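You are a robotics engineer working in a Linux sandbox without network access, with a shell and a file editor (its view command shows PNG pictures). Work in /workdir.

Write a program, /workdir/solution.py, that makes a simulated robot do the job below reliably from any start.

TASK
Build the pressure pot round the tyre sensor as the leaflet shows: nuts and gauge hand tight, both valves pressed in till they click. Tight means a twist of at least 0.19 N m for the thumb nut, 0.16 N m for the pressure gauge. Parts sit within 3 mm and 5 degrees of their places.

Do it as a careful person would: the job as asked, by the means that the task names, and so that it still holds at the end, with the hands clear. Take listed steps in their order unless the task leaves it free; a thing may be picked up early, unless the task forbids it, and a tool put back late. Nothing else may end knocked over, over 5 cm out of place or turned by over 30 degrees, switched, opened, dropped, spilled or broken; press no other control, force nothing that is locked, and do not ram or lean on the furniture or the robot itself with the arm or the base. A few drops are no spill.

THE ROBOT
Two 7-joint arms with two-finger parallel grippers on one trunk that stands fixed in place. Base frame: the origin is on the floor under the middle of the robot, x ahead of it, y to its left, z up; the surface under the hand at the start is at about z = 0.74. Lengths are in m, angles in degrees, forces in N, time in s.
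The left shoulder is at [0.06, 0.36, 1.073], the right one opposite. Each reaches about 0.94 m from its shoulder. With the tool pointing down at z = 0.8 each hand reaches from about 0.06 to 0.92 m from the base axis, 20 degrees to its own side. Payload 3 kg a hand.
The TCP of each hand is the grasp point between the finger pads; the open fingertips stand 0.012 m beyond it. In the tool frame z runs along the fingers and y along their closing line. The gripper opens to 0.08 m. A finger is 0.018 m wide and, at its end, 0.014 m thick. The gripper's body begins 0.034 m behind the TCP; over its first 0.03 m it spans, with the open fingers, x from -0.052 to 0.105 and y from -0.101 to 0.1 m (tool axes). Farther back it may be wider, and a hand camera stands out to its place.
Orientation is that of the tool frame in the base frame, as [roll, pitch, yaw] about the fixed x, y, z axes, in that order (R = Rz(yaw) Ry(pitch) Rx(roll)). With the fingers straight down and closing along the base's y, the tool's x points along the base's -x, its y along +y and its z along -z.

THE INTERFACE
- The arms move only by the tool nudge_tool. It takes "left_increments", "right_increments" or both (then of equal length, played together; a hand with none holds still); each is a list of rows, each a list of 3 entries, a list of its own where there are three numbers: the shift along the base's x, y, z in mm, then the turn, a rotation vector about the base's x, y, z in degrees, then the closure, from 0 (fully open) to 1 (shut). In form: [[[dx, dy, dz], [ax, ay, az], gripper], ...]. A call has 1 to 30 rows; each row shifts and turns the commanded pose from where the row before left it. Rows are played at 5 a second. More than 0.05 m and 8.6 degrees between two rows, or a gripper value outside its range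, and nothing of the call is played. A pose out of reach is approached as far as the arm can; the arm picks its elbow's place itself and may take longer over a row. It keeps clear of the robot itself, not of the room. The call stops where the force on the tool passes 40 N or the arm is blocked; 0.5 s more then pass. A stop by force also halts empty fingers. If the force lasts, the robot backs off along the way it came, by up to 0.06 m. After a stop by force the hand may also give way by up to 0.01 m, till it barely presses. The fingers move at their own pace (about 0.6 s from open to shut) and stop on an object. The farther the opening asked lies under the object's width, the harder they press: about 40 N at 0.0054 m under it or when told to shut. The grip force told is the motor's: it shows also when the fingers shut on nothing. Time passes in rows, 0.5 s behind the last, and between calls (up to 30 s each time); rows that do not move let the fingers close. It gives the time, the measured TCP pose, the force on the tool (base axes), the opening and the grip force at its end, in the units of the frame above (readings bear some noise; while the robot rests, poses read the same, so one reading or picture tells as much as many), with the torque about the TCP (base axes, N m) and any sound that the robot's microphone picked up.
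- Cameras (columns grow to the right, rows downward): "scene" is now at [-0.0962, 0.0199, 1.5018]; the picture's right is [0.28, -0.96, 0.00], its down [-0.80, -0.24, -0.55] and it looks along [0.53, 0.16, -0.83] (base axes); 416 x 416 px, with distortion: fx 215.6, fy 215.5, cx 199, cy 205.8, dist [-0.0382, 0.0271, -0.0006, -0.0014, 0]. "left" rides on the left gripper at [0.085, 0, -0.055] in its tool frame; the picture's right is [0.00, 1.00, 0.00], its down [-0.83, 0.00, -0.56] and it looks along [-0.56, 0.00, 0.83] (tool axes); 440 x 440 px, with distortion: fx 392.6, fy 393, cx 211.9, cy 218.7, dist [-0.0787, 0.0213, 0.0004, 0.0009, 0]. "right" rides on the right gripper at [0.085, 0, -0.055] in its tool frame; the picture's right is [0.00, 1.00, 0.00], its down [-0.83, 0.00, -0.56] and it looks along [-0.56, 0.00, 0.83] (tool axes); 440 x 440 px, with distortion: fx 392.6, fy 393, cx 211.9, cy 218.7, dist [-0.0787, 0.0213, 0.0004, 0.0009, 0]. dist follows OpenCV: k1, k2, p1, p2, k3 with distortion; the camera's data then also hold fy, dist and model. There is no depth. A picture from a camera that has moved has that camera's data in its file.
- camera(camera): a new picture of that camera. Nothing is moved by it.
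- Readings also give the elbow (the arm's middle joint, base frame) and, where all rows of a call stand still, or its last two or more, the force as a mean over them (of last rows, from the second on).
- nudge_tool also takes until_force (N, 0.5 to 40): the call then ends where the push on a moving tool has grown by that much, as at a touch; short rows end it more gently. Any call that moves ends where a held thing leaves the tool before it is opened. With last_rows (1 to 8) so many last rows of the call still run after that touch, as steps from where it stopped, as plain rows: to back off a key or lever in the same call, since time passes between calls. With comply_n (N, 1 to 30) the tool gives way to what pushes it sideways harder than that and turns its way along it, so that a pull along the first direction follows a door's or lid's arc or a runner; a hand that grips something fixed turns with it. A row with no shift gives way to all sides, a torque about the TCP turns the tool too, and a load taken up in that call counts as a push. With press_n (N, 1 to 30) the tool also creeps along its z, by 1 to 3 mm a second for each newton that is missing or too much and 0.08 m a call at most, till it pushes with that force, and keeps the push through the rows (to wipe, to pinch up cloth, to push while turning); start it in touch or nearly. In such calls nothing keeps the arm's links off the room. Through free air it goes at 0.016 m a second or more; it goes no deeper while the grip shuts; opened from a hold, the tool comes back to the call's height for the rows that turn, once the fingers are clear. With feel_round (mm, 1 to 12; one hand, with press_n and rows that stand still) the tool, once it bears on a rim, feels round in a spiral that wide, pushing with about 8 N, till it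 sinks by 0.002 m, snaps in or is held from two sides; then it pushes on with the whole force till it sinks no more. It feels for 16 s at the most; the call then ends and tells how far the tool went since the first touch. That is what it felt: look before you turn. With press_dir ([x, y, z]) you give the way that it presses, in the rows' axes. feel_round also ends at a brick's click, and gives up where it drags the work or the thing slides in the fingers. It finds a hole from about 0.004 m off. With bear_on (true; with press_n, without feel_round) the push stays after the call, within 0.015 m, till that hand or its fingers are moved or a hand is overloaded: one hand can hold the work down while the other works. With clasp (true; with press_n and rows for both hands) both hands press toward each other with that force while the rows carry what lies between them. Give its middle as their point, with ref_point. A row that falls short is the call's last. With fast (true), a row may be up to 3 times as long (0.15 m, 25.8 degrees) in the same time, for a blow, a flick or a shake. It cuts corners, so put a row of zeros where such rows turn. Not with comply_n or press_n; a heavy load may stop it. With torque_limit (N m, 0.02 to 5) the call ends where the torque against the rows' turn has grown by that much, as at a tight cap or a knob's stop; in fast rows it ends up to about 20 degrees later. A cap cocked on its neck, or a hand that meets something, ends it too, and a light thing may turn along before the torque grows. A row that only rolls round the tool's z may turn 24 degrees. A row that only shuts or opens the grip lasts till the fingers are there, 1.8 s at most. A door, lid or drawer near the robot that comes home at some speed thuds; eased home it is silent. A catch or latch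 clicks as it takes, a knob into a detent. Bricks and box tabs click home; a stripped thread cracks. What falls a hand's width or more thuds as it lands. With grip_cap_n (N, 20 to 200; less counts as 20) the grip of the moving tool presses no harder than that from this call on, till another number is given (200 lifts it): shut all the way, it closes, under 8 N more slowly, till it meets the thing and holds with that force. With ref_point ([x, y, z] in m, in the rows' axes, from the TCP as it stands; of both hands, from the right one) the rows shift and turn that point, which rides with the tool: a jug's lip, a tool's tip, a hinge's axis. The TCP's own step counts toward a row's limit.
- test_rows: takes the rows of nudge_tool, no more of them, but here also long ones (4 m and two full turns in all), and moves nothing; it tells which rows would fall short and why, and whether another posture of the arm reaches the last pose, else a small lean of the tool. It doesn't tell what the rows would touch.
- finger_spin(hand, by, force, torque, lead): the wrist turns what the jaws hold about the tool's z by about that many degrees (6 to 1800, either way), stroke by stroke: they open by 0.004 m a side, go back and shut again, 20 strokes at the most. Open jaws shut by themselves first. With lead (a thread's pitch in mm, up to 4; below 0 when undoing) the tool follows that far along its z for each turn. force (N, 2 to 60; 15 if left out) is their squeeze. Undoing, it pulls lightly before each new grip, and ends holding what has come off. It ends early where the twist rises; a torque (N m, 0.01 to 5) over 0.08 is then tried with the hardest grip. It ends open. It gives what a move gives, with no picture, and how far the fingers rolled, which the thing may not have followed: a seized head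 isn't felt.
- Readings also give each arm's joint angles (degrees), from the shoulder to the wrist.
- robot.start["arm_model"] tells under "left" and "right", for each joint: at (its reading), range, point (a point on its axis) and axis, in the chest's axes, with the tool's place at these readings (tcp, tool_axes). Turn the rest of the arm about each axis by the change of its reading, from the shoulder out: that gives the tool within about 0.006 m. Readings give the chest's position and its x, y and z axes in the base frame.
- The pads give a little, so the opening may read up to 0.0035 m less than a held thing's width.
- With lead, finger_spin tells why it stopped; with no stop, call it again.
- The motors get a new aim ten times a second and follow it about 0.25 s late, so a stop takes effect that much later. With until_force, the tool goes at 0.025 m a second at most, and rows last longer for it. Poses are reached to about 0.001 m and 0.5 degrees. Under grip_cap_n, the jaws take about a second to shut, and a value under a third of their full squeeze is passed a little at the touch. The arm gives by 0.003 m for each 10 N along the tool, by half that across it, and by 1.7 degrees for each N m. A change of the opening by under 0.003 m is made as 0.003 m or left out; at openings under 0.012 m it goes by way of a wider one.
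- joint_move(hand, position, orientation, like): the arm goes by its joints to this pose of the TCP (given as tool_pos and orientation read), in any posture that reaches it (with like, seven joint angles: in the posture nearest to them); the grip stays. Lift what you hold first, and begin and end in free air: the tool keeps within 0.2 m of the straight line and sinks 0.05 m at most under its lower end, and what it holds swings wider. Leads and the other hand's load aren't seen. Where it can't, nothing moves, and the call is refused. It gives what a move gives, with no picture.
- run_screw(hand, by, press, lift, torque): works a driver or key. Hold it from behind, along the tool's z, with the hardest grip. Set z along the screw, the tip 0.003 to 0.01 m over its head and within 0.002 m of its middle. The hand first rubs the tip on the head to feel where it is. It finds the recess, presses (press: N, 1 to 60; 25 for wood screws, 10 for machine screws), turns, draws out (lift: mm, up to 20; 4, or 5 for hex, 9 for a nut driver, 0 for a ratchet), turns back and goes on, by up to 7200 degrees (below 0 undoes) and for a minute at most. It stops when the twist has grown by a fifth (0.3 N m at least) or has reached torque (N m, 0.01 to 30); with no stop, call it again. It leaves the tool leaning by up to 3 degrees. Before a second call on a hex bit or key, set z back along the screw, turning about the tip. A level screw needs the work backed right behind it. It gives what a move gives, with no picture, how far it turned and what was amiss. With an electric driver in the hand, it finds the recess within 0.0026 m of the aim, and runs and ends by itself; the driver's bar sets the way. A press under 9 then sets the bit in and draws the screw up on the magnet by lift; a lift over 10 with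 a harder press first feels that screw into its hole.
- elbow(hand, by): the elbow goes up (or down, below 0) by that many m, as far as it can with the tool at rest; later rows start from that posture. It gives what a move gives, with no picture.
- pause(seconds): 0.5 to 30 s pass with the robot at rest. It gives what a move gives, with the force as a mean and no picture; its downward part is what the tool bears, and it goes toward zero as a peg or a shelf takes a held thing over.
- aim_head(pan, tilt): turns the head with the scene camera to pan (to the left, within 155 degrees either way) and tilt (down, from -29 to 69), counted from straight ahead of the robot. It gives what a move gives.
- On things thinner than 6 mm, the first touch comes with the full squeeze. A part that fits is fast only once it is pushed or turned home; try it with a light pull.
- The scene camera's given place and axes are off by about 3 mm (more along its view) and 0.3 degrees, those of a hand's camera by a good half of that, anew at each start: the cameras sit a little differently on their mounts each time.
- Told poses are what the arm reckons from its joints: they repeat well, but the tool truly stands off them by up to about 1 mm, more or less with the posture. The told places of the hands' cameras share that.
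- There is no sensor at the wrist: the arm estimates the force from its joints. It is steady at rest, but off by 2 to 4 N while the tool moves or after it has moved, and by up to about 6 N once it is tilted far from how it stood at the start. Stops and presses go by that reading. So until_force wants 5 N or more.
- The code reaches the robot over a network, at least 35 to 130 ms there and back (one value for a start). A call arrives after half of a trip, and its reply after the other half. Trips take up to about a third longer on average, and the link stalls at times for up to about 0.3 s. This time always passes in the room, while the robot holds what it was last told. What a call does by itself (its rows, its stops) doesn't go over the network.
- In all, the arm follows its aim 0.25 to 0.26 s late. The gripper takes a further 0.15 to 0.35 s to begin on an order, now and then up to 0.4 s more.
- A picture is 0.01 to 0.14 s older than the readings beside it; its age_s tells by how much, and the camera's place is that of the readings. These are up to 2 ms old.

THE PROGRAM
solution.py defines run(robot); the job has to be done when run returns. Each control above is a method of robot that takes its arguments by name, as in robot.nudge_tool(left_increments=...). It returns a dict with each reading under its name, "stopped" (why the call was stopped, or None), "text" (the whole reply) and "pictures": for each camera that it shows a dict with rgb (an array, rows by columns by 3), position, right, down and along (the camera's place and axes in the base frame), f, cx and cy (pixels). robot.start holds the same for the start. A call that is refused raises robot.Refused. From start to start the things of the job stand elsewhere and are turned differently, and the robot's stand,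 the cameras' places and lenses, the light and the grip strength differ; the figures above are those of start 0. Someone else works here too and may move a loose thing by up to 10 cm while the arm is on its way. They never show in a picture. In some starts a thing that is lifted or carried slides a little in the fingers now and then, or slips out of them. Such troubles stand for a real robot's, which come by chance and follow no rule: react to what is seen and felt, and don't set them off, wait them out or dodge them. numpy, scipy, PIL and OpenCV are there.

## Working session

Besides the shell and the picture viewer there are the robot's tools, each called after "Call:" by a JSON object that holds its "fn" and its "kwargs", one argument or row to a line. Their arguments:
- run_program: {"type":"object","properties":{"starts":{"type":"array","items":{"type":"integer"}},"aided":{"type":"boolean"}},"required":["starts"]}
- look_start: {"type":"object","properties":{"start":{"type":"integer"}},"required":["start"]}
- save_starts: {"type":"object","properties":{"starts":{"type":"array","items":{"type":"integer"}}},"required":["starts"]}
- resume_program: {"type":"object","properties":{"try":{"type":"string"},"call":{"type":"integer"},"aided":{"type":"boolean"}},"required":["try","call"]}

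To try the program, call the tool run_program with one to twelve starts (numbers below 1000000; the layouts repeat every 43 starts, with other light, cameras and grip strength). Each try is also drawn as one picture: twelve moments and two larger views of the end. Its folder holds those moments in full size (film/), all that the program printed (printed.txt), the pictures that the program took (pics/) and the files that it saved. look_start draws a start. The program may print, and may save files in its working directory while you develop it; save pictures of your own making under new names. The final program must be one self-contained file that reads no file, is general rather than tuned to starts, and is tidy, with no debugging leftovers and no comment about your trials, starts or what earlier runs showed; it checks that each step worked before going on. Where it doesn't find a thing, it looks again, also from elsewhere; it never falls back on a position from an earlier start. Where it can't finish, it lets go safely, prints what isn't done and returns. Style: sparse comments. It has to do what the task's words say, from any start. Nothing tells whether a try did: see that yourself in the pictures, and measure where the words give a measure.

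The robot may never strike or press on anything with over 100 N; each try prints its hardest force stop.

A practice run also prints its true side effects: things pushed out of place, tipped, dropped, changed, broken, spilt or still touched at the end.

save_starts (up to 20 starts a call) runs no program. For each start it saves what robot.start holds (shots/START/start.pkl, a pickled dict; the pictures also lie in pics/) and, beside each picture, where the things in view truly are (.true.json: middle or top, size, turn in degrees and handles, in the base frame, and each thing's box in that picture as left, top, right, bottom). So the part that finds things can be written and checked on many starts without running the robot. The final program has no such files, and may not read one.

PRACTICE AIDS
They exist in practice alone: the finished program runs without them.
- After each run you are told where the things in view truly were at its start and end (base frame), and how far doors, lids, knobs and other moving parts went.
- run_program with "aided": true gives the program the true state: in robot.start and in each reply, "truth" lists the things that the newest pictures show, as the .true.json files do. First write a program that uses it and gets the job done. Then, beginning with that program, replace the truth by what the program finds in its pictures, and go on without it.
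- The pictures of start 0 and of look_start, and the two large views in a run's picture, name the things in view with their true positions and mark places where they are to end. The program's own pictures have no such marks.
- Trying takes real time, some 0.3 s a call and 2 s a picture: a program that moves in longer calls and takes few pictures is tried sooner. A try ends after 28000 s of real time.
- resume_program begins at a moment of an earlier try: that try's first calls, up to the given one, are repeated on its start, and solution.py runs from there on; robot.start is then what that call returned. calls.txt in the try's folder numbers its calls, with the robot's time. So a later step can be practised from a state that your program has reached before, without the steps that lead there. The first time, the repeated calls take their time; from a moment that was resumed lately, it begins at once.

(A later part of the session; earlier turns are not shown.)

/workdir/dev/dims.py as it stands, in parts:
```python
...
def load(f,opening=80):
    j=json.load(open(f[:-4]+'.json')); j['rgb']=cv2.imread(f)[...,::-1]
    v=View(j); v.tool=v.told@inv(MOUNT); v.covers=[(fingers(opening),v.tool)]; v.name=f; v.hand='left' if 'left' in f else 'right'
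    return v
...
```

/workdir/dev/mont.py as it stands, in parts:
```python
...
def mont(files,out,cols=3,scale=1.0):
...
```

Call:
{"fn": "run_program", "kwargs": {
  "starts": [3,38],
  "aided": true
}}

```text
start 3: the program ran to its end; ended at 90 s after 66 calls; force stops 0; side effects: none; picture: runs/012_start3/film.png
truly, at the start (base frame, m): pot base middle [0.615, 0.188, 0.804], turned 85.0 degrees; sealed tyre sensor middle [0.493, 0.359, 0.764], turned -77.0 degrees; rubber seal middle [0.7, 0.507, 0.761], turned -90.0 degrees; pot tube middle [0.694, 0.362, 0.778], turned -90.0 degrees; rubber seal middle [0.55, 0.508, 0.761], turned -90.0 degrees; pot lid middle [0.699, -0.013, 0.773], turned -90.0 degrees; thick washer middle [0.576, 0.028, 0.76], turned -90.0 degrees; thick washer middle [0.576, -0.027, 0.76], turned -90.0 degrees; thick washer middle [0.576, -0.082, 0.76], turned -90.0 degrees; thumb nut middle [0.434, 0.058, 0.752], turned 90.0 degrees; thumb nut middle [0.746, 0.098, 0.758], turned 137.0 degrees; thumb nut middle [0.594, -0.191, 0.758], turned -89.0 degrees; pressure gauge middle [0.705, -0.153, 0.776], turned -90.0 degrees; filler valve middle [0.455, -0.162, 0.76], turned -10.0 degrees; safety valve middle [0.572, -0.292, 0.749], turned 157.0 degrees; beige parts board middle [0.613, 0.178, 0.753], turned -90.0 degrees
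truly, at the end (base frame, m): pot base middle [0.615, 0.188, 0.804], turned 85.0 degrees; sealed tyre sensor middle [0.493, 0.359, 0.764], turned -77.0 degrees; rubber seal middle [0.7, 0.507, 0.761], turned -90.0 degrees; pot tube middle [0.694, 0.362, 0.778], turned -90.0 degrees; rubber seal middle [0.55, 0.508, 0.761], turned -90.0 degrees; pot lid middle [0.699, -0.013, 0.773], turned -90.0 degrees; thick washer middle [0.576, 0.028, 0.76], turned -90.0 degrees; thick washer middle [0.576, -0.027, 0.76], turned -90.0 degrees; thick washer middle [0.576, -0.082, 0.76], turned -90.0 degrees; thumb nut middle [0.434, 0.058, 0.752], turned 90.0 degrees; thumb nut middle [0.746, 0.098, 0.758], turned 137.0 degrees; thumb nut middle [0.594, -0.191, 0.758], turned -89.0 degrees; pressure gauge middle [0.705, -0.153, 0.776], turned -90.0 degrees; filler valve middle [0.455, -0.162, 0.76], turned -10.0 degrees; safety valve middle [0.572, -0.292, 0.749], turned 157.0 degrees

start 38: the program ran to its end; ended at 104 s after 66 calls; force stops 0; side effects: none; picture: runs/012_start38/film.png
truly, at the start (base frame, m): pot base middle [0.706, 0.04, 0.804], turned -90.0 degrees; sealed tyre sensor middle [0.551, 0.207, 0.765], turned -108.0 degrees; rubber seal middle [0.8, 0.37, 0.761], turned -90.0 degrees; pot tube middle [0.795, 0.225, 0.778], turned -90.0 degrees; rubber seal middle [0.65, 0.37, 0.761], turned -90.0 degrees; pot lid middle [0.803, -0.15, 0.773], turned -90.0 degrees; thick washer middle [0.68, -0.11, 0.76], turned -90.0 degrees; thick washer middle [0.68, -0.165, 0.76], turned -90.0 degrees; thick washer middle [0.68, -0.22, 0.76], turned -90.0 degrees; thumb nut middle [0.872, 0.105, 0.758], turned 21.0 degrees; thumb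 nut middle [0.553, -0.131, 0.758], turned 114.0 degrees; thumb nut middle [0.664, -0.357, 0.758], turned -123.0 degrees; pressure gauge middle [0.81, -0.29, 0.776], turned -90.0 degrees; filler valve middle [0.603, -0.081, 0.76], turned -37.0 degrees; safety valve middle [0.56, -0.184, 0.76], turned 130.0 degrees; beige parts board middle [0.715, 0.04, 0.753], turned -90.0 degrees
truly, at the end (base frame, m): pot base middle [0.706, 0.04, 0.804], turned -90.0 degrees; sealed tyre sensor middle [0.551, 0.207, 0.765], turned -108.0 degrees; rubber seal middle [0.8, 0.37, 0.761], turned -90.0 degrees; pot tube middle [0.795, 0.225, 0.778], turned -90.0 degrees; rubber seal middle [0.65, 0.37, 0.761], turned -90.0 degrees; pot lid middle [0.803, -0.15, 0.773], turned -90.0 degrees; thick washer middle [0.68, -0.11, 0.76], turned -90.0 degrees; thick washer middle [0.68, -0.165, 0.76], turned -90.0 degrees; thick washer middle [0.68, -0.22, 0.76], turned -90.0 degrees; thumb nut middle [0.553, -0.131, 0.758], turned 114.0 degrees; thumb nut middle [0.664, -0.357, 0.758], turned -123.0 degrees; pressure gauge middle [0.81, -0.29, 0.776], turned -90.0 degrees; filler valve middle [0.603, -0.081, 0.76], turned -37.0 degrees; safety valve middle [0.56, -0.184, 0.76], turned 130.0 degrees; beige parts board middle [0.715, 0.04, 0.753], turned -90.0 degrees
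```

```bash
cd /workdir; cat dev/mont.py; ls runs/012_start3/pics | grep png | tr '\n' ' '; python3 - <<'E'
import sys,glob,json; sys.path.insert(0,'/workdir/dev')
from mont import mont
import numpy as np
f=sorted(glob.glob('runs/012_start3/pics/*.png'))[3:]
mont(f[:9],'v/m1.png',3,1)
mont(f[9:],'v/m2.png',5,0.65)
for r in ('012_start3','012_start38'):
    L=json.load(open(f'runs/{r}/log.json'))
    print(np.round([np.abs(np.array(l[4])-l[5]).max() for l in L]))
E
```

```text
import sys,cv2,numpy as np
def mont(files,out,cols=3,scale=1.0):
    ims=[]
    for f in files:
        im=cv2.imread(f) if isinstance(f,str) else f
        if scale!=1: im=cv2.resize(im,None,fx=scale,fy=scale,interpolation=cv2.INTER_CUBIC if scale>1 else cv2.INTER_AREA)
        ims.append(im)
    h=max(i.shape[0] for i in ims); w=max(i.shape[1] for i in ims)
    rows=(len(ims)+cols-1)//cols
    M=np.zeros((rows*h,cols*w,3),np.uint8)
    for k,i in enumerate(ims):
        M[k//cols*h:k//cols*h+i.shape[0],k%cols*w:k%cols*w+i.shape[1]]=i
    cv2.imwrite(out,M)
if __name__=='__main__':
    mont(sys.argv[4:],sys.argv[1],int(sys.argv[2]),float(sys.argv[3]))
000_left.png 000_right.png 000_scene.png 005_scene.png 007_right.png 010_right.png 012_right.png 014_right.png 018_left.png 020_left.png 023_left.png 025_left.png 027_left.png 030_left.png 032_left.png 035_left.png 037_left.png 039_left.png 042_left.png 044_left.png 047_left.png 050_left.png 052_left.png 054_left.png 057_left.png 060_left.png 064_right.png 066_right.png 068_right.png 071_right.png 073_right.png 075_right.png 078_right.png 080_right.png [ 2.  4. 12. 10.  1.  1.  3.  7.  5.  1.  0. 16.  3. 15.  2. 14. 25.  2.
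  9.  7.  7.  7. 16. 31. 15. 35. 15. 32. 12. 31.]
[ 1.  8. 11.  9.  1. 10.  7.  3. 10.  7. 10. 16.  8. 14. 33.  3.  3.  9.
  5. 10.  7. 18. 26.  9.  8. 11. 11. 18.  6. 18.]
```

View /workdir/v/m1.png

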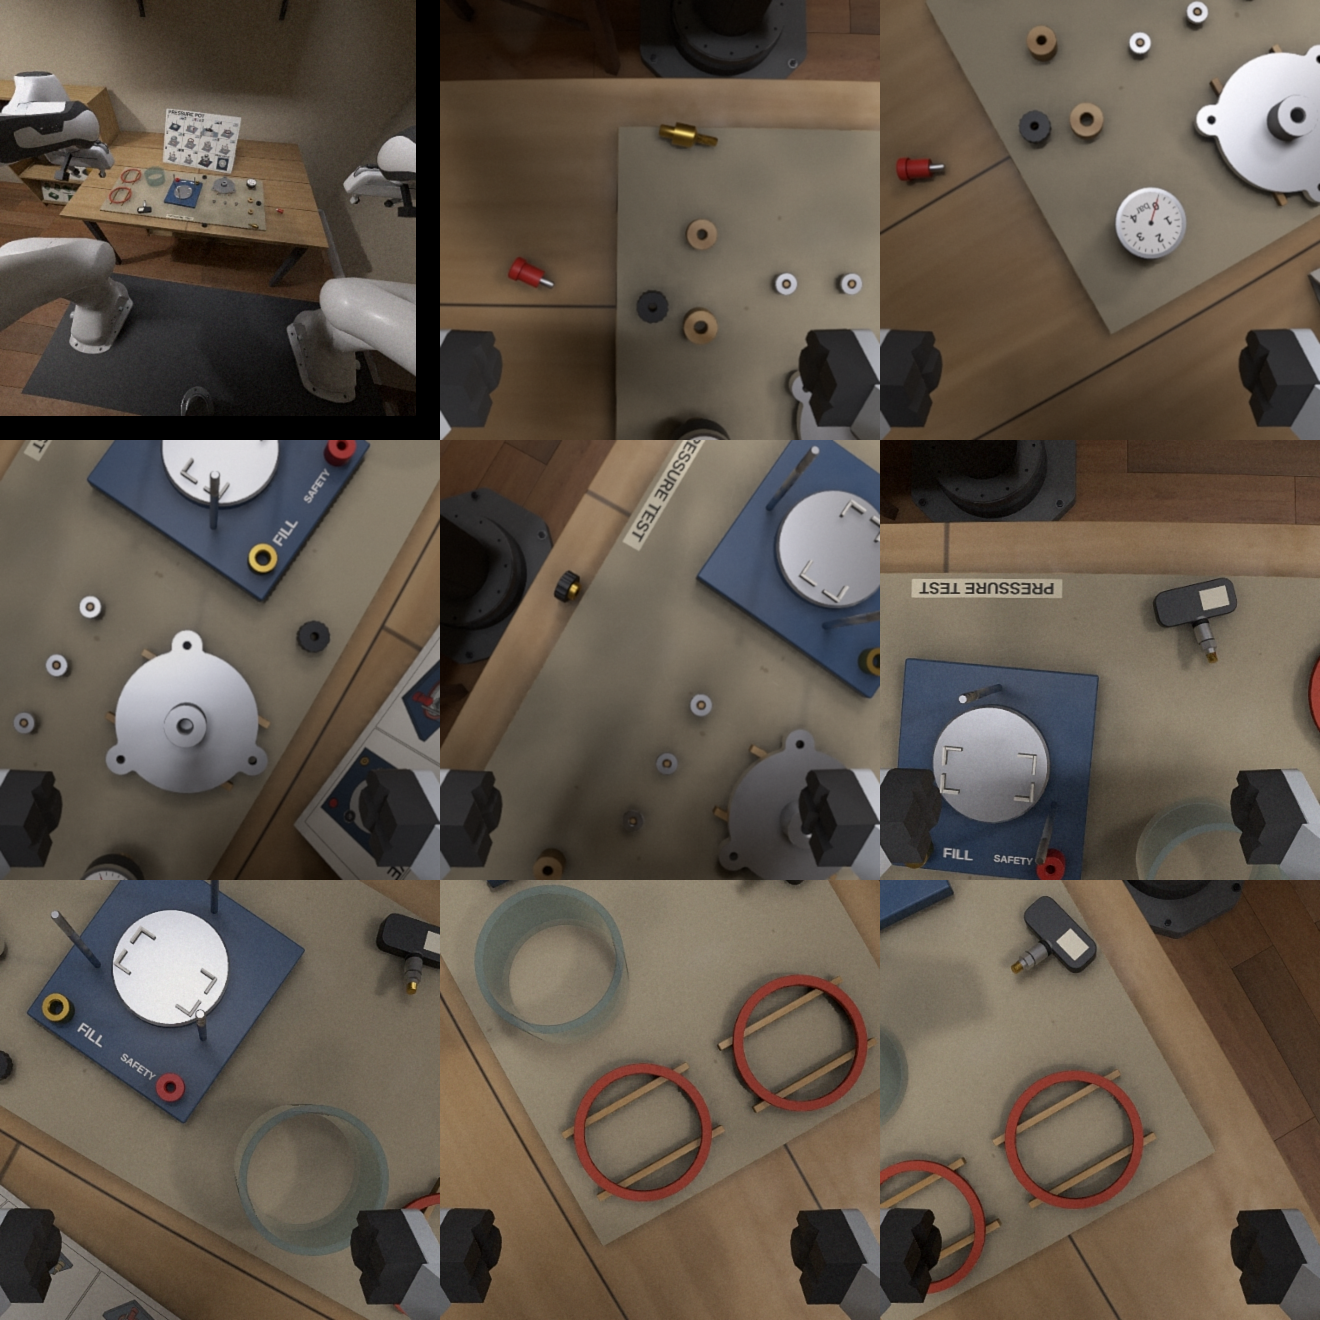

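View /workdir/v/m2.png

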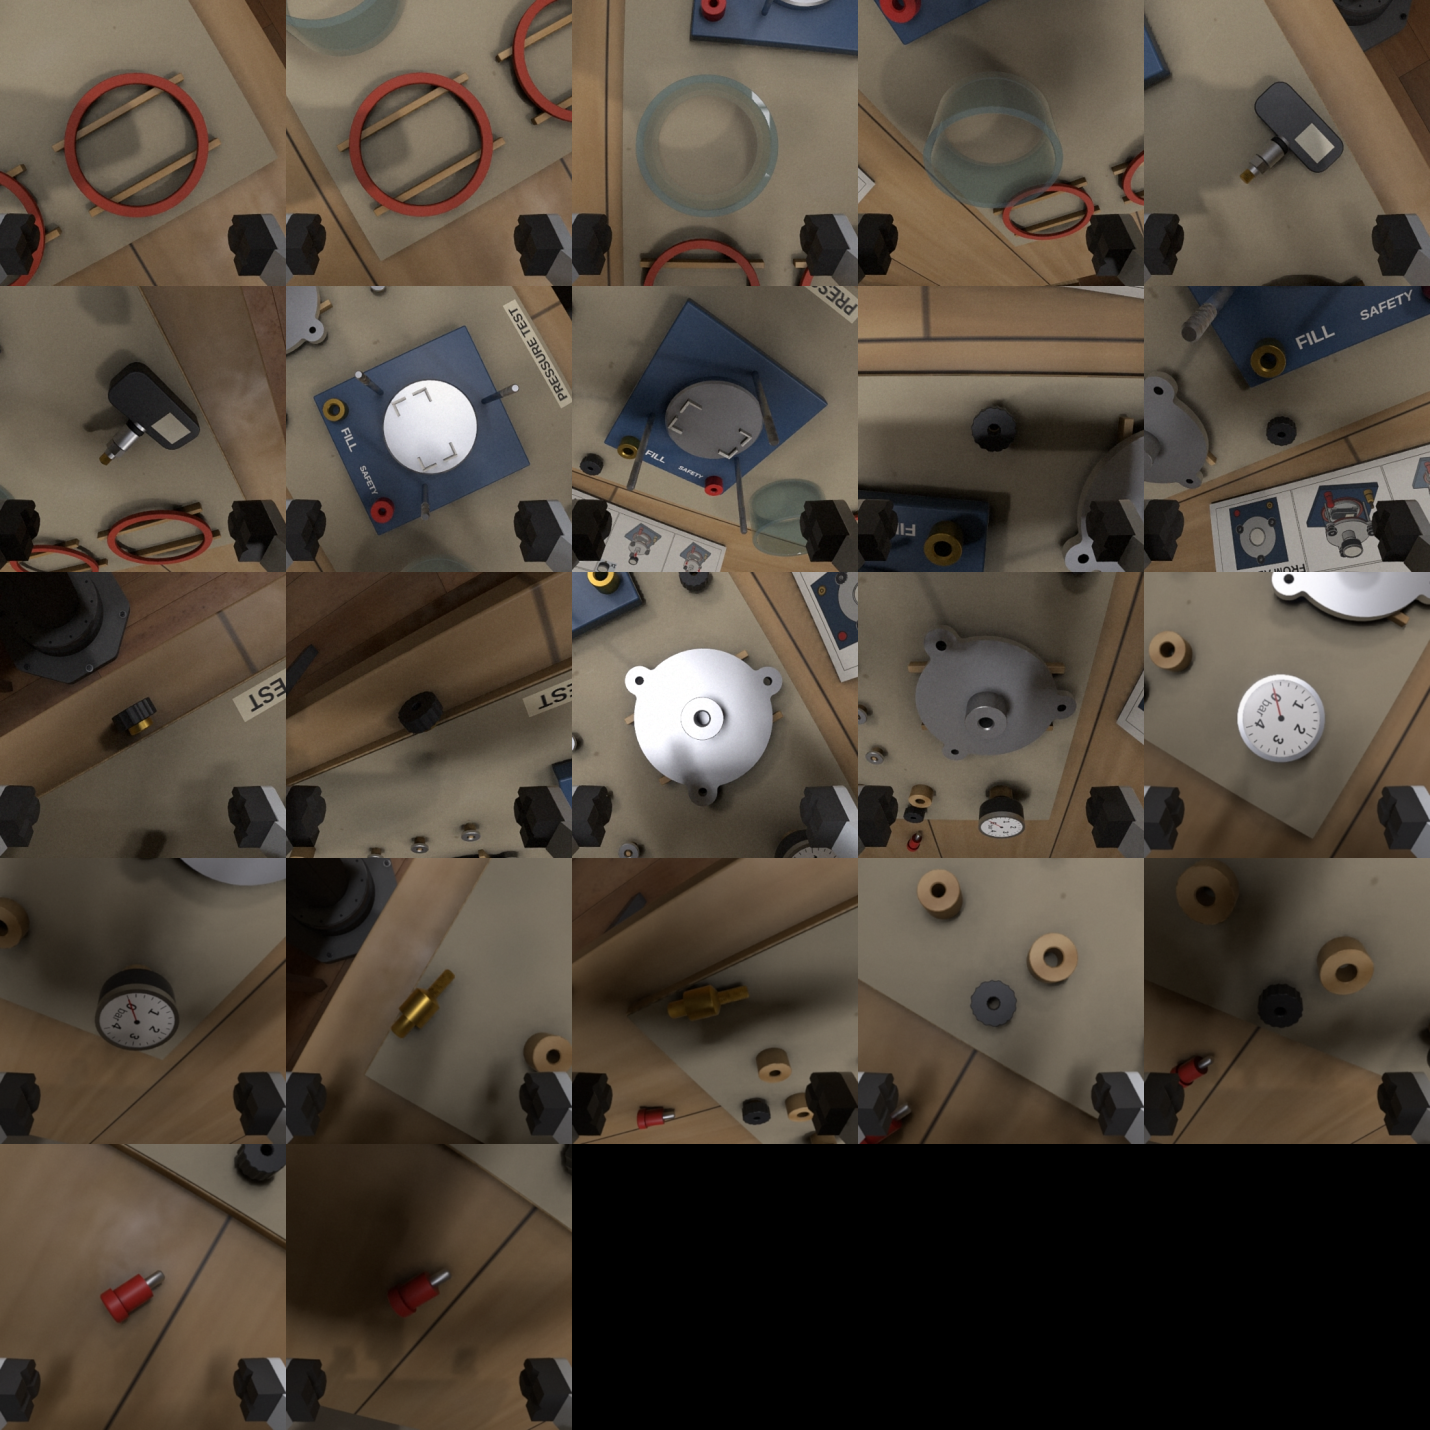

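Call:
{"fn": "run_program", "kwargs": {
  "starts": [48,53,54,56,59,61,65,76,80,83,84,50],
  "aided": true
}}

```text
start 48: the program ran to its end; ended at 81 s after 66 calls; force stops 0; side effects: none; picture: runs/013_start48/film.png
truly, at the start (base frame, m): pot base middle [0.554, 0.024, 0.804], turned -90.0 degrees; sealed tyre sensor middle [0.502, 0.209, 0.764], turned -90.0 degrees; rubber seal middle [0.649, 0.354, 0.761], turned -90.0 degrees; pot tube middle [0.643, 0.185, 0.778], turned -73.0 degrees; rubber seal middle [0.499, 0.354, 0.761], turned -90.0 degrees; pot lid middle [0.65, -0.166, 0.773], turned -90.0 degrees; thumb nut middle [0.464, -0.086, 0.758], turned 40.0 degrees; thumb nut middle [0.415, 0.14, 0.758], turned -81.0 degrees; thumb nut middle [0.388, -0.194, 0.751], turned 80.0 degrees; pressure gauge middle [0.657, -0.306, 0.776], turned -90.0 degrees; filler valve middle [0.469, -0.336, 0.76], turned 102.0 degrees; safety valve middle [0.517, -0.368, 0.76], turned -46.0 degrees; beige parts board middle [0.563, 0.024, 0.753], turned -90.0 degrees; pressure pot leaflet middle [0.885, 0.066, 0.873], turned -95.0 degrees
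truly, at the end (base frame, m): pot base middle [0.554, 0.024, 0.804], turned -90.0 degrees; sealed tyre sensor middle [0.502, 0.209, 0.764], turned -90.0 degrees; rubber seal middle [0.649, 0.354, 0.761], turned -90.0 degrees; pot tube middle [0.643, 0.185, 0.778], turned -73.0 degrees; rubber seal middle [0.499, 0.354, 0.761], turned -90.0 degrees; pot lid middle [0.65, -0.166, 0.773], turned -90.0 degrees; thick washer middle [0.527, -0.126, 0.76], turned -90.0 degrees; thick washer middle [0.527, -0.181, 0.76], turned -90.0 degrees; thick washer middle [0.527, -0.236, 0.76], turned -90.0 degrees; thumb nut middle [0.464, -0.086, 0.758], turned 40.0 degrees; thumb nut middle [0.415, 0.14, 0.758], turned -81.0 degrees; thumb nut middle [0.388, -0.194, 0.751], turned 80.0 degrees; pressure gauge middle [0.657, -0.306, 0.776], turned -90.0 degrees; filler valve middle [0.469, -0.336, 0.76], turned 102.0 degrees; safety valve middle [0.517, -0.368, 0.76], turned -46.0 degrees; beige parts board middle [0.563, 0.024, 0.753], turned -90.0 degrees

start 53: the program ran to its end; ended at 88 s after 67 calls; force stops 0; side effects: none; picture: runs/013_start53/film.png
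truly, at the start (base frame, m): pot base middle [0.52, -0.023, 0.804], turned -96.0 degrees; sealed tyre sensor middle [0.696, 0.071, 0.764], turned 67.0 degrees; rubber seal middle [0.697, 0.345, 0.761], turned -90.0 degrees; pot tube middle [0.693, 0.2, 0.778], turned -90.0 degrees; rubber seal middle [0.547, 0.344, 0.761], turned -90.0 degrees; pot lid middle [0.704, -0.175, 0.773], turned -90.0 degrees; thick washer middle [0.58, -0.136, 0.76], turned -90.0 degrees; thick washer middle [0.581, -0.191, 0.76], turned -90.0 degrees; thick washer middle [0.581, -0.246, 0.76], turned -90.0 degrees; thumb nut middle [0.441, 0.149, 0.752], turned -81.0 degrees; thumb nut middle [0.517, -0.297, 0.758], turned 35.0 degrees; thumb nut middle [0.658, -0.057, 0.758], turned 33.0 degrees; pressure gauge middle [0.712, -0.315, 0.776], turned -90.0 degrees; filler valve middle [0.528, -0.338, 0.76], turned -67.0 degrees; safety valve middle [0.446, -0.334, 0.757], turned 179.0 degrees; beige parts board middle [0.614, 0.014, 0.753], turned -90.0 degrees
truly, at the end (base frame, m): pot base middle [0.52, -0.023, 0.804], turned -96.0 degrees; sealed tyre sensor middle [0.696, 0.071, 0.764], turned 67.0 degrees; rubber seal middle [0.697, 0.345, 0.761], turned -90.0 degrees; pot tube middle [0.693, 0.2, 0.778], turned -90.0 degrees; rubber seal middle [0.547, 0.344, 0.761], turned -90.0 degrees; pot lid middle [0.704, -0.175, 0.773], turned -90.0 degrees; thick washer middle [0.58, -0.136, 0.76], turned -90.0 degrees; thick washer middle [0.581, -0.191, 0.76], turned -90.0 degrees; thumb nut middle [0.517, -0.297, 0.758], turned 35.0 degrees; pressure gauge middle [0.712, -0.315, 0.776], turned -90.0 degrees; filler valve middle [0.528, -0.338, 0.76], turned -67.0 degrees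; safety valve middle [0.446, -0.334, 0.757], turned 179.0 degrees; beige parts board middle [0.614, 0.014, 0.753], turned -90.0 degrees

start 54: the program ran to its end; ended at 76 s after 66 calls; force stops 0; side effects: none; picture: runs/013_start54/film.png
truly, at the start (base frame, m): pot base middle [0.545, 0.117, 0.804], turned -88.0 degrees; sealed tyre sensor middle [0.419, 0.259, 0.764], turned -65.0 degrees; rubber seal middle [0.629, 0.45, 0.761], turned -88.0 degrees; pot tube middle [0.631, 0.286, 0.778], turned -88.0 degrees; rubber seal middle [0.479, 0.445, 0.761], turned -88.0 degrees; pot lid middle [0.649, -0.07, 0.773], turned -88.0 degrees; thumb nut middle [0.477, -0.282, 0.758], turned 39.0 degrees; thumb nut middle [0.572, -0.299, 0.752], turned 12.0 degrees; thumb nut middle [0.39, -0.246, 0.75], turned -169.0 degrees; pressure gauge middle [0.661, -0.21, 0.776], turned -88.0 degrees; filler valve middle [0.487, -0.015, 0.76], turned 76.0 degrees; safety valve middle [0.52, -0.22, 0.76], turned 46.0 degrees; beige parts board middle [0.555, 0.117, 0.753], turned -88.0 degrees
truly, at the end (base frame, m): pot base middle [0.545, 0.117, 0.804], turned -88.0 degrees; sealed tyre sensor middle [0.419, 0.259, 0.764], turned -65.0 degrees; rubber seal middle [0.629, 0.45, 0.761], turned -88.0 degrees; pot tube middle [0.631, 0.286, 0.778], turned -88.0 degrees; rubber seal middle [0.479, 0.445, 0.761], turned -88.0 degrees; pot lid middle [0.649, -0.07, 0.773], turned -88.0 degrees; thick washer middle [0.525, -0.034, 0.76], turned -88.0 degrees; thick washer middle [0.527, -0.089, 0.76], turned -88.0 degrees; thick washer middle [0.529, -0.144, 0.76], turned -88.0 degrees; thumb nut middle [0.477, -0.282, 0.758], turned 39.0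 degrees; thumb nut middle [0.572, -0.299, 0.752], turned 12.0 degrees; thumb nut middle [0.39, -0.246, 0.75], turned -169.0 degrees; pressure gauge middle [0.661, -0.21, 0.776], turned -88.0 degrees; filler valve middle [0.487, -0.015, 0.76], turned 76.0 degrees; safety valve middle [0.52, -0.22, 0.76], turned 46.0 degrees; beige parts board middle [0.555, 0.117, 0.753], turned -88.0 degrees

start 56: the program ran to its end; ended at 93 s after 66 calls; force stops 0; side effects: none; picture: runs/013_start56/film.png
truly, at the start (base frame, m): pot base middle [0.512, 0.032, 0.804], turned -95.0 degrees; sealed tyre sensor middle [0.509, 0.25, 0.764], turned 35.0 degrees; rubber seal middle [0.7, 0.37, 0.761], turned -90.0 degrees; pot tube middle [0.66, 0.208, 0.778], turned 102.0 degrees; rubber seal middle [0.55, 0.37, 0.761], turned -90.0 degrees; pot lid middle [0.703, -0.15, 0.773], turned -90.0 degrees; thick washer middle [0.58, -0.11, 0.76], turned -90.0 degrees; thick washer middle [0.58, -0.165, 0.76], turned -90.0 degrees; thick washer middle [0.58, -0.22, 0.76], turned -90.0 degrees; thumb nut middle [0.765, -0.02, 0.758], turned 108.0 degrees; thumb nut middle [0.603, -0.373, 0.752], turned -176.0 degrees; thumb nut middle [0.528, -0.369, 0.75], turned 159.0 degrees; pressure gauge middle [0.71, -0.29, 0.776], turned -90.0 degrees; filler valve middle [0.667, -0.008, 0.76], turned -101.0 degrees; safety valve middle [0.509, -0.316, 0.76], turned -169.0 degrees; beige parts board middle [0.615, 0.04, 0.753], turned -90.0 degrees
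truly, at the end (base frame, m): pot base middle [0.512, 0.032, 0.804], turned -95.0 degrees; sealed tyre sensor middle [0.509, 0.25, 0.764], turned 35.0 degrees; rubber seal middle [0.7, 0.37, 0.761], turned -90.0 degrees; pot tube middle [0.66, 0.208, 0.778], turned 102.0 degrees; rubber seal middle [0.55, 0.37, 0.761], turned -90.0 degrees; pot lid middle [0.703, -0.15, 0.773], turned -90.0 degrees; thick washer middle [0.58, -0.165, 0.76], turned -90.0 degrees; thick washer middle [0.58, -0.22, 0.76], turned -90.0 degrees; thumb nut middle [0.765, -0.02, 0.758], turned 108.0 degrees; thumb nut middle [0.603, -0.373, 0.752], turned -176.0 degrees; thumb nut middle [0.528, -0.369, 0.75], turned 159.0 degrees; pressure gauge middle [0.71, -0.29, 0.776], turned -90.0 degrees; filler valve middle [0.667, -0.008, 0.76], turned -101.0 degrees; safety valve middle [0.509, -0.316, 0.76], turned -169.0 degrees; beige parts board middle [0.615, 0.04, 0.753], turned -90.0 degrees

start 59: the program ran to its end; ended at 90 s after 66 calls; force stops 0; side effects: none; picture: runs/013_start59/film.png
truly, at the start (base frame, m): pot base middle [0.558, 0.143, 0.804], turned -90.0 degrees; sealed tyre sensor middle [0.462, 0.35, 0.764], turned -137.0 degrees; rubber seal middle [0.651, 0.473, 0.761], turned -90.0 degrees; pot tube middle [0.647, 0.328, 0.778], turned -90.0 degrees; rubber seal middle [0.501, 0.473, 0.761], turned -90.0 degrees; pot lid middle [0.656, -0.047, 0.773], turned -90.0 degrees; thick washer middle [0.533, -0.007, 0.76], turned -90.0 degrees; thick washer middle [0.533, -0.062, 0.76], turned -90.0 degrees; thick washer middle [0.533, -0.117, 0.76], turned -90.0 degrees; thumb nut middle [0.392, -0.145, 0.752], turned -98.0 degrees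; thumb nut middle [0.392, 0.214, 0.75], turned 91.0 degrees; thumb nut middle [0.405, -0.015, 0.758], turned -145.0 degrees; pressure gauge middle [0.663, -0.187, 0.776], turned -90.0 degrees; filler valve middle [0.486, -0.211, 0.76], turned -31.0 degrees; safety valve middle [0.395, 0.096, 0.756], turned -171.0 degrees; beige parts board middle [0.567, 0.143, 0.753], turned -90.0 degrees
truly, at the end (base frame, m): pot base middle [0.558, 0.143, 0.804], turned -90.0 degrees; sealed tyre sensor middle [0.462, 0.35, 0.764], turned -137.0 degrees; rubber seal middle [0.651, 0.473, 0.761], turned -90.0 degrees; pot tube middle [0.647, 0.328, 0.778], turned -90.0 degrees; rubber seal middle [0.501, 0.473, 0.761], turned -90.0 degrees; pot lid middle [0.656, -0.047, 0.773], turned -90.0 degrees; thick washer middle [0.533, -0.007, 0.76], turned -90.0 degrees; thick washer middle [0.533, -0.062, 0.76], turned -90.0 degrees; thick washer middle [0.533, -0.117, 0.76], turned -90.0 degrees; thumb nut middle [0.392, -0.145, 0.752], turned -98.0 degrees; thumb nut middle [0.392, 0.214, 0.75], turned 91.0 degrees; thumb nut middle [0.405, -0.015, 0.758], turned -145.0 degrees; pressure gauge middle [0.663, -0.187, 0.776], turned -90.0 degrees; filler valve middle [0.486, -0.211, 0.76], turned -31.0 degrees; safety valve middle [0.395, 0.096, 0.756], turned -171.0 degrees; beige parts board middle [0.567, 0.143, 0.753], turned -90.0 degrees

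start 61: the program ran to its end; ended at 84 s after 62 calls; force stops 0; side effects: none; picture: runs/013_start61/film.png
truly, at the start (base frame, m): pot base middle [0.655, 0.055, 0.804], turned -89.0 degrees; sealed tyre sensor middle [0.494, 0.038, 0.763], turned -29.0 degrees; rubber seal middle [0.745, 0.386, 0.761], turned -89.0 degrees; pot tube middle [0.541, 0.227, 0.778], turned -148.0 degrees; rubber seal middle [0.595, 0.384, 0.761], turned -89.0 degrees; pot lid middle [0.754, -0.134, 0.773], turned -89.0 degrees; thick washer middle [0.631, -0.096, 0.76], turned -89.0 degrees; thick washer middle [0.631, -0.151, 0.76], turned -89.0 degrees; thick washer middle [0.632, -0.206, 0.76], turned -89.0 degrees; thumb nut middle [0.792, 0.117, 0.758], turned -156.0 degrees; thumb nut middle [0.778, -0.005, 0.758], turned -174.0 degrees; thumb nut middle [0.631, -0.355, 0.75], turned 11.0 degrees; pressure gauge middle [0.763, -0.274, 0.776], turned -89.0 degrees; filler valve middle [0.508, -0.292, 0.76], turned 95.0 degrees; beige parts board middle [0.664, 0.055, 0.753], turned -89.0 degrees
truly, at the end (base frame, m): pot base middle [0.655, 0.055, 0.804], turned -89.0 degrees; sealed tyre sensor middle [0.494, 0.038, 0.763], turned -29.0 degrees; rubber seal middle [0.745, 0.386, 0.761], turned -89.0 degrees; pot tube middle [0.541, 0.227, 0.778], turned -148.0 degrees; rubber seal middle [0.595, 0.384, 0.761], turned -89.0 degrees; pot lid middle [0.754, -0.134, 0.773], turned -89.0 degrees; thick washer middle [0.631, -0.151, 0.76], turned -89.0 degrees; thumb nut middle [0.778, -0.005, 0.758], turned -174.0 degrees; thumb nut middle [0.631, -0.355, 0.75], turned 11.0 degrees; pressure gauge middle [0.763, -0.274, 0.776], turned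 -89.0 degrees; filler valve middle [0.508, -0.292, 0.76], turned 95.0 degrees; beige parts board middle [0.664, 0.055, 0.753], turned -89.0 degrees

start 65: the program ran to its end; ended at 82 s after 66 calls; force stops 0; side effects: none; picture: runs/013_start65/film.png
truly, at the start (base frame, m): pot base middle [0.555, 0.14, 0.804], turned -90.0 degrees; sealed tyre sensor middle [0.39, 0.207, 0.761], turned 157.0 degrees; rubber seal middle [0.65, 0.47, 0.761], turned -90.0 degrees; pot tube middle [0.552, 0.324, 0.778], turned 57.0 degrees; rubber seal middle [0.5, 0.47, 0.761], turned -90.0 degrees; pot lid middle [0.653, -0.05, 0.773], turned -90.0 degrees; thick washer middle [0.53, -0.01, 0.76], turned -90.0 degrees; thick washer middle [0.53, -0.065, 0.76], turned -90.0 degrees; thick washer middle [0.53, -0.12, 0.76], turned -90.0 degrees; thumb nut middle [0.422, 0.298, 0.758], turned -63.0 degrees; thumb nut middle [0.475, -0.106, 0.758], turned 12.0 degrees; thumb nut middle [0.541, -0.269, 0.75], turned 111.0 degrees; pressure gauge middle [0.66, -0.19, 0.776], turned -90.0 degrees; filler valve middle [0.441, -0.042, 0.76], turned -9.0 degrees; safety valve middle [0.473, -0.235, 0.76], turned -106.0 degrees; beige parts board middle [0.565, 0.14, 0.753], turned -90.0 degrees
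truly, at the end (base frame, m): pot base middle [0.555, 0.14, 0.804], turned -90.0 degrees; sealed tyre sensor middle [0.39, 0.207, 0.761], turned 157.0 degrees; rubber seal middle [0.65, 0.47, 0.761], turned -90.0 degrees; pot tube middle [0.552, 0.324, 0.778], turned 57.0 degrees; rubber seal middle [0.5, 0.47, 0.761], turned -90.0 degrees; pot lid middle [0.653, -0.05, 0.773], turned -90.0 degrees; thick washer middle [0.53, -0.065, 0.76], turned -90.0 degrees; thick washer middle [0.53, -0.12, 0.76], turned -90.0 degrees; thumb nut middle [0.422, 0.298, 0.758], turned -63.0 degrees; thumb nut middle [0.475, -0.106, 0.758], turned 12.0 degrees; thumb nut middle [0.541, -0.269, 0.75], turned 111.0 degrees; pressure gauge middle [0.66, -0.19, 0.776], turned -90.0 degrees; filler valve middle [0.441, -0.042, 0.76], turned -9.0 degrees; safety valve middle [0.473, -0.235, 0.76], turned -106.0 degrees; beige parts board middle [0.565, 0.14, 0.753], turned -90.0 degrees

start 76: the program ran to its end; ended at 83 s after 58 calls; force stops 0; side effects: none; picture: runs/013_start76/film.png
truly, at the start (base frame, m): pot base middle [0.555, 0.14, 0.804], turned -90.0 degrees; sealed tyre sensor middle [0.402, 0.355, 0.764], turned -177.0 degrees; rubber seal middle [0.65, 0.47, 0.761], turned -90.0 degrees; pot tube middle [0.645, 0.325, 0.778], turned -90.0 degrees; rubber seal middle [0.5, 0.47, 0.761], turned -90.0 degrees; pot lid middle [0.653, -0.05, 0.773], turned -90.0 degrees; thumb nut middle [0.671, 0.11, 0.758], turned 166.0 degrees; pressure gauge middle [0.66, -0.19, 0.776], turned -90.0 degrees; beige parts board middle [0.565, 0.14, 0.753], turned -90.0 degrees; pressure pot leaflet middle [0.86, 0.129, 0.873], turned -89.0 degrees
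truly, at the end (base frame, m): pot base middle [0.555, 0.14, 0.804], turned -90.0 degrees; sealed tyre sensor middle [0.402, 0.355, 0.764], turned -177.0 degrees; rubber seal middle [0.65, 0.47, 0.761], turned -90.0 degrees; pot tube middle [0.645, 0.325, 0.778], turned -90.0 degrees; rubber seal middle [0.5, 0.47, 0.761], turned -90.0 degrees; pot lid middle [0.653, -0.05, 0.773], turned -90.0 degrees; thick washer middle [0.53, -0.01, 0.76], turned -90.0 degrees; thick washer middle [0.53, -0.065, 0.76], turned -90.0 degrees; thick washer middle [0.53, -0.12, 0.76], turned -90.0 degrees; thumb nut middle [0.507, 0.025, 0.758], turned 1.0 degrees; thumb nut middle [0.671, 0.11, 0.758], turned 166.0 degrees; thumb nut middle [0.417, -0.063, 0.758], turned 124.0 degrees; pressure gauge middle [0.66, -0.19, 0.776], turned -90.0 degrees; filler valve middle [0.417, -0.138, 0.76], turned 123.0 degrees; beige parts board middle [0.565, 0.14, 0.753], turned -90.0 degrees; pressure pot leaflet middle [0.86, 0.129, 0.873], turned -89.0 degrees

start 80: the program ran to its end; ended at 102 s after 68 calls; force stops 0; side effects: none; picture: runs/013_start80/film.png
truly, at the start (base frame, m): pot base middle [0.509, 0.15, 0.804], turned -90.0 degrees; sealed tyre sensor middle [0.353, 0.303, 0.764], turned 120.0 degrees; rubber seal middle [0.605, 0.48, 0.761], turned -90.0 degrees; pot tube middle [0.599, 0.335, 0.778], turned -90.0 degrees; rubber seal middle [0.455, 0.48, 0.761], turned -90.0 degrees; pot lid middle [0.606, -0.04, 0.773], turned -90.0 degrees; thumb nut middle [0.338, -0.214, 0.752], turned 95.0 degrees; pressure gauge middle [0.546, -0.223, 0.771], turned -12.0 degrees; filler valve middle [0.49, -0.214, 0.76], turned 61.0 degrees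; safety valve middle [0.409, -0.156, 0.76], turned 12.0 degrees; beige parts board middle [0.519, 0.15, 0.753], turned -90.0 degrees; pressure pot leaflet middle [0.831, 0.159, 0.873], turned -86.0 degrees
truly, at the end (base frame, m): pot base middle [0.509, 0.15, 0.804], turned -90.0 degrees; sealed tyre sensor middle [0.353, 0.303, 0.764], turned 120.0 degrees; rubber seal middle [0.605, 0.48, 0.761], turned -90.0 degrees; pot tube middle [0.599, 0.335, 0.778], turned -90.0 degrees; rubber seal middle [0.455, 0.48, 0.761], turned -90.0 degrees; pot lid middle [0.606, -0.04, 0.773], turned -90.0 degrees; thick washer middle [0.483, 0.0, 0.76], turned -90.0 degrees; thick washer middle [0.483, -0.055, 0.76], turned -90.0 degrees; thick washer middle [0.483, -0.11, 0.76], turned -90.0 degrees; thumb nut middle [0.338, -0.214, 0.752], turned 95.0 degrees; thumb nut middle [0.363, 0.186, 0.758], turned -149.0 degrees; thumb nut middle [0.427, -0.221, 0.758], turned 61.0 degrees; pressure gauge middle [0.546, -0.223, 0.771], turned -12.0 degrees; filler valve middle [0.49, -0.214, 0.76], turned 61.0 degrees; safety valve middle [0.409, -0.156, 0.76], turned 12.0 degrees; beige parts board middle [0.519, 0.15, 0.753], turned -90.0 degrees

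start 83: the program ran to its end; ended at 92 s after 63 calls; force stops 0; side effects: none; picture: runs/013_start83/film.png
truly, at the start (base frame, m): pot base middle [0.508, 0.107, 0.804], turned -90.0 degrees; sealed tyre sensor middle [0.372, 0.273, 0.764], turned 155.0 degrees; rubber seal middle [0.601, 0.438, 0.761], turned -90.0 degrees; pot tube middle [0.616, 0.265, 0.778], turned 92.0 degrees; rubber seal middle [0.451, 0.437, 0.761], turned -90.0 degrees; pot lid middle [0.607, -0.082, 0.773], turned -90.0 degrees; thumb nut middle [0.658, 0.122, 0.758], turned -78.0 degrees; thumb nut middle [0.374, -0.25, 0.758], turned 11.0 degrees; pressure gauge middle [0.614, -0.222, 0.776], turned -90.0 degrees; beige parts board middle [0.518, 0.107, 0.753], turned -90.0 degrees
truly, at the end (base frame, m): pot base middle [0.508, 0.107, 0.804], turned -90.0 degrees; sealed tyre sensor middle [0.372, 0.273, 0.764], turned 155.0 degrees; rubber seal middle [0.601, 0.438, 0.761], turned -90.0 degrees; pot tube middle [0.616, 0.265, 0.778], turned 92.0 degrees; rubber seal middle [0.451, 0.437, 0.761], turned -90.0 degrees; pot lid middle [0.607, -0.082, 0.773], turned -90.0 degrees; thick washer middle [0.484, -0.098, 0.76], turned -90.0 degrees; thick washer middle [0.484, -0.153, 0.76], turned -90.0 degrees; thumb nut middle [0.374, -0.25, 0.758], turned 11.0 degrees; pressure gauge middle [0.614, -0.222, 0.776], turned -90.0 degrees; filler valve middle [0.389, -0.298, 0.759], turned -90.0 degrees; safety valve middle [0.366, 0.08, 0.76], turned 158.0 degrees; beige parts board middle [0.518, 0.107, 0.753], turned -90.0 degrees

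start 84: the program ran to its end; ended at 84 s after 66 calls; force stops 0; side effects: none; picture: runs/013_start84/film.png
truly, at the start (base frame, m): pot base middle [0.655, 0.04, 0.804], turned -90.0 degrees; sealed tyre sensor middle [0.498, 0.1, 0.764], turned -131.0 degrees; rubber seal middle [0.75, 0.37, 0.761], turned -90.0 degrees; pot tube middle [0.745, 0.225, 0.778], turned -90.0 degrees; rubber seal middle [0.6, 0.37, 0.761], turned -90.0 degrees; pot lid middle [0.753, -0.15, 0.773], turned -90.0 degrees; thick washer middle [0.63, -0.11, 0.76], turned -90.0 degrees; thick washer middle [0.63, -0.165, 0.76], turned -90.0 degrees; thick washer middle [0.63, -0.22, 0.76], turned -90.0 degrees; thumb nut middle [0.527, -0.051, 0.758], turned 113.0 degrees; thumb nut middle [0.541, -0.117, 0.758], turned -23.0 degrees; thumb nut middle [0.574, -0.317, 0.758], turned 96.0 degrees; pressure gauge middle [0.695, -0.335, 0.771], turned -82.0 degrees; filler valve middle [0.663, -0.122, 0.76], turned -11.0 degrees; safety valve middle [0.537, -0.28, 0.76], turned -44.0 degrees; beige parts board middle [0.665, 0.04, 0.753], turned -90.0 degrees
truly, at the end (base frame, m): pot base middle [0.655, 0.04, 0.804], turned -90.0 degrees; sealed tyre sensor middle [0.498, 0.1, 0.764], turned -131.0 degrees; rubber seal middle [0.75, 0.37, 0.761], turned -90.0 degrees; pot tube middle [0.745, 0.225, 0.778], turned -90.0 degrees; rubber seal middle [0.6, 0.37, 0.761], turned -90.0 degrees; pot lid middle [0.753, -0.15, 0.773], turned -90.0 degrees; thick washer middle [0.63, -0.11, 0.76], turned -90.0 degrees; thick washer middle [0.63, -0.165, 0.76], turned -90.0 degrees; thick washer middle [0.63, -0.22, 0.76], turned -90.0 degrees; pressure gauge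 middle [0.695, -0.335, 0.771], turned -82.0 degrees; filler valve middle [0.663, -0.122, 0.76], turned -11.0 degrees; beige parts board middle [0.665, 0.04, 0.753], turned -90.0 degrees

start 50: the program ran to its end; ended at 80 s after 66 calls; force stops 0; side effects: none; picture: runs/013_start50/film.png
truly, at the start (base frame, m): pot base middle [0.661, 0.057, 0.804], turned -89.0 degrees; sealed tyre sensor middle [0.602, 0.222, 0.764], turned -171.0 degrees; rubber seal middle [0.794, 0.361, 0.761], turned -89.0 degrees; pot tube middle [0.792, 0.216, 0.778], turned -89.0 degrees; rubber seal middle [0.644, 0.359, 0.761], turned -89.0 degrees; pot lid middle [0.806, -0.159, 0.773], turned -89.0 degrees; thick washer middle [0.682, -0.121, 0.76], turned -89.0 degrees; thick washer middle [0.683, -0.176, 0.76], turned -89.0 degrees; thick washer middle [0.684, -0.231, 0.76], turned -89.0 degrees; thumb nut middle [0.65, -0.368, 0.758], turned -137.0 degrees; thumb nut middle [0.576, -0.186, 0.758], turned -75.0 degrees; thumb nut middle [0.675, -0.323, 0.758], turned 93.0 degrees; pressure gauge middle [0.752, -0.298, 0.771], turned 92.0 degrees; filler valve middle [0.582, -0.122, 0.76], turned 106.0 degrees; safety valve middle [0.567, -0.303, 0.76], turned 40.0 degrees; beige parts board middle [0.715, 0.03, 0.753], turned -89.0 degrees
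truly, at the end (base frame, m): pot base middle [0.661, 0.057, 0.804], turned -89.0 degrees; sealed tyre sensor middle [0.602, 0.222, 0.764], turned -171.0 degrees; rubber seal middle [0.794, 0.361, 0.761], turned -89.0 degrees; pot tube middle [0.792, 0.216, 0.778], turned -89.0 degrees; rubber seal middle [0.644, 0.359, 0.761], turned -89.0 degrees; pot lid middle [0.806, -0.159, 0.773], turned -89.0 degrees; thumb nut middle [0.65, -0.368, 0.758], turned -137.0 degrees; thumb nut middle [0.576, -0.186, 0.758], turned -75.0 degrees; thumb nut middle [0.675, -0.323, 0.758], turned 93.0 degrees; pressure gauge middle [0.752, -0.298, 0.771], turned 92.0 degrees; filler valve middle [0.582, -0.122, 0.76], turned 106.0 degrees; safety valve middle [0.567, -0.303, 0.76], turned 40.0 degrees; beige parts board middle [0.715, 0.03, 0.753], turned -89.0 degrees
```

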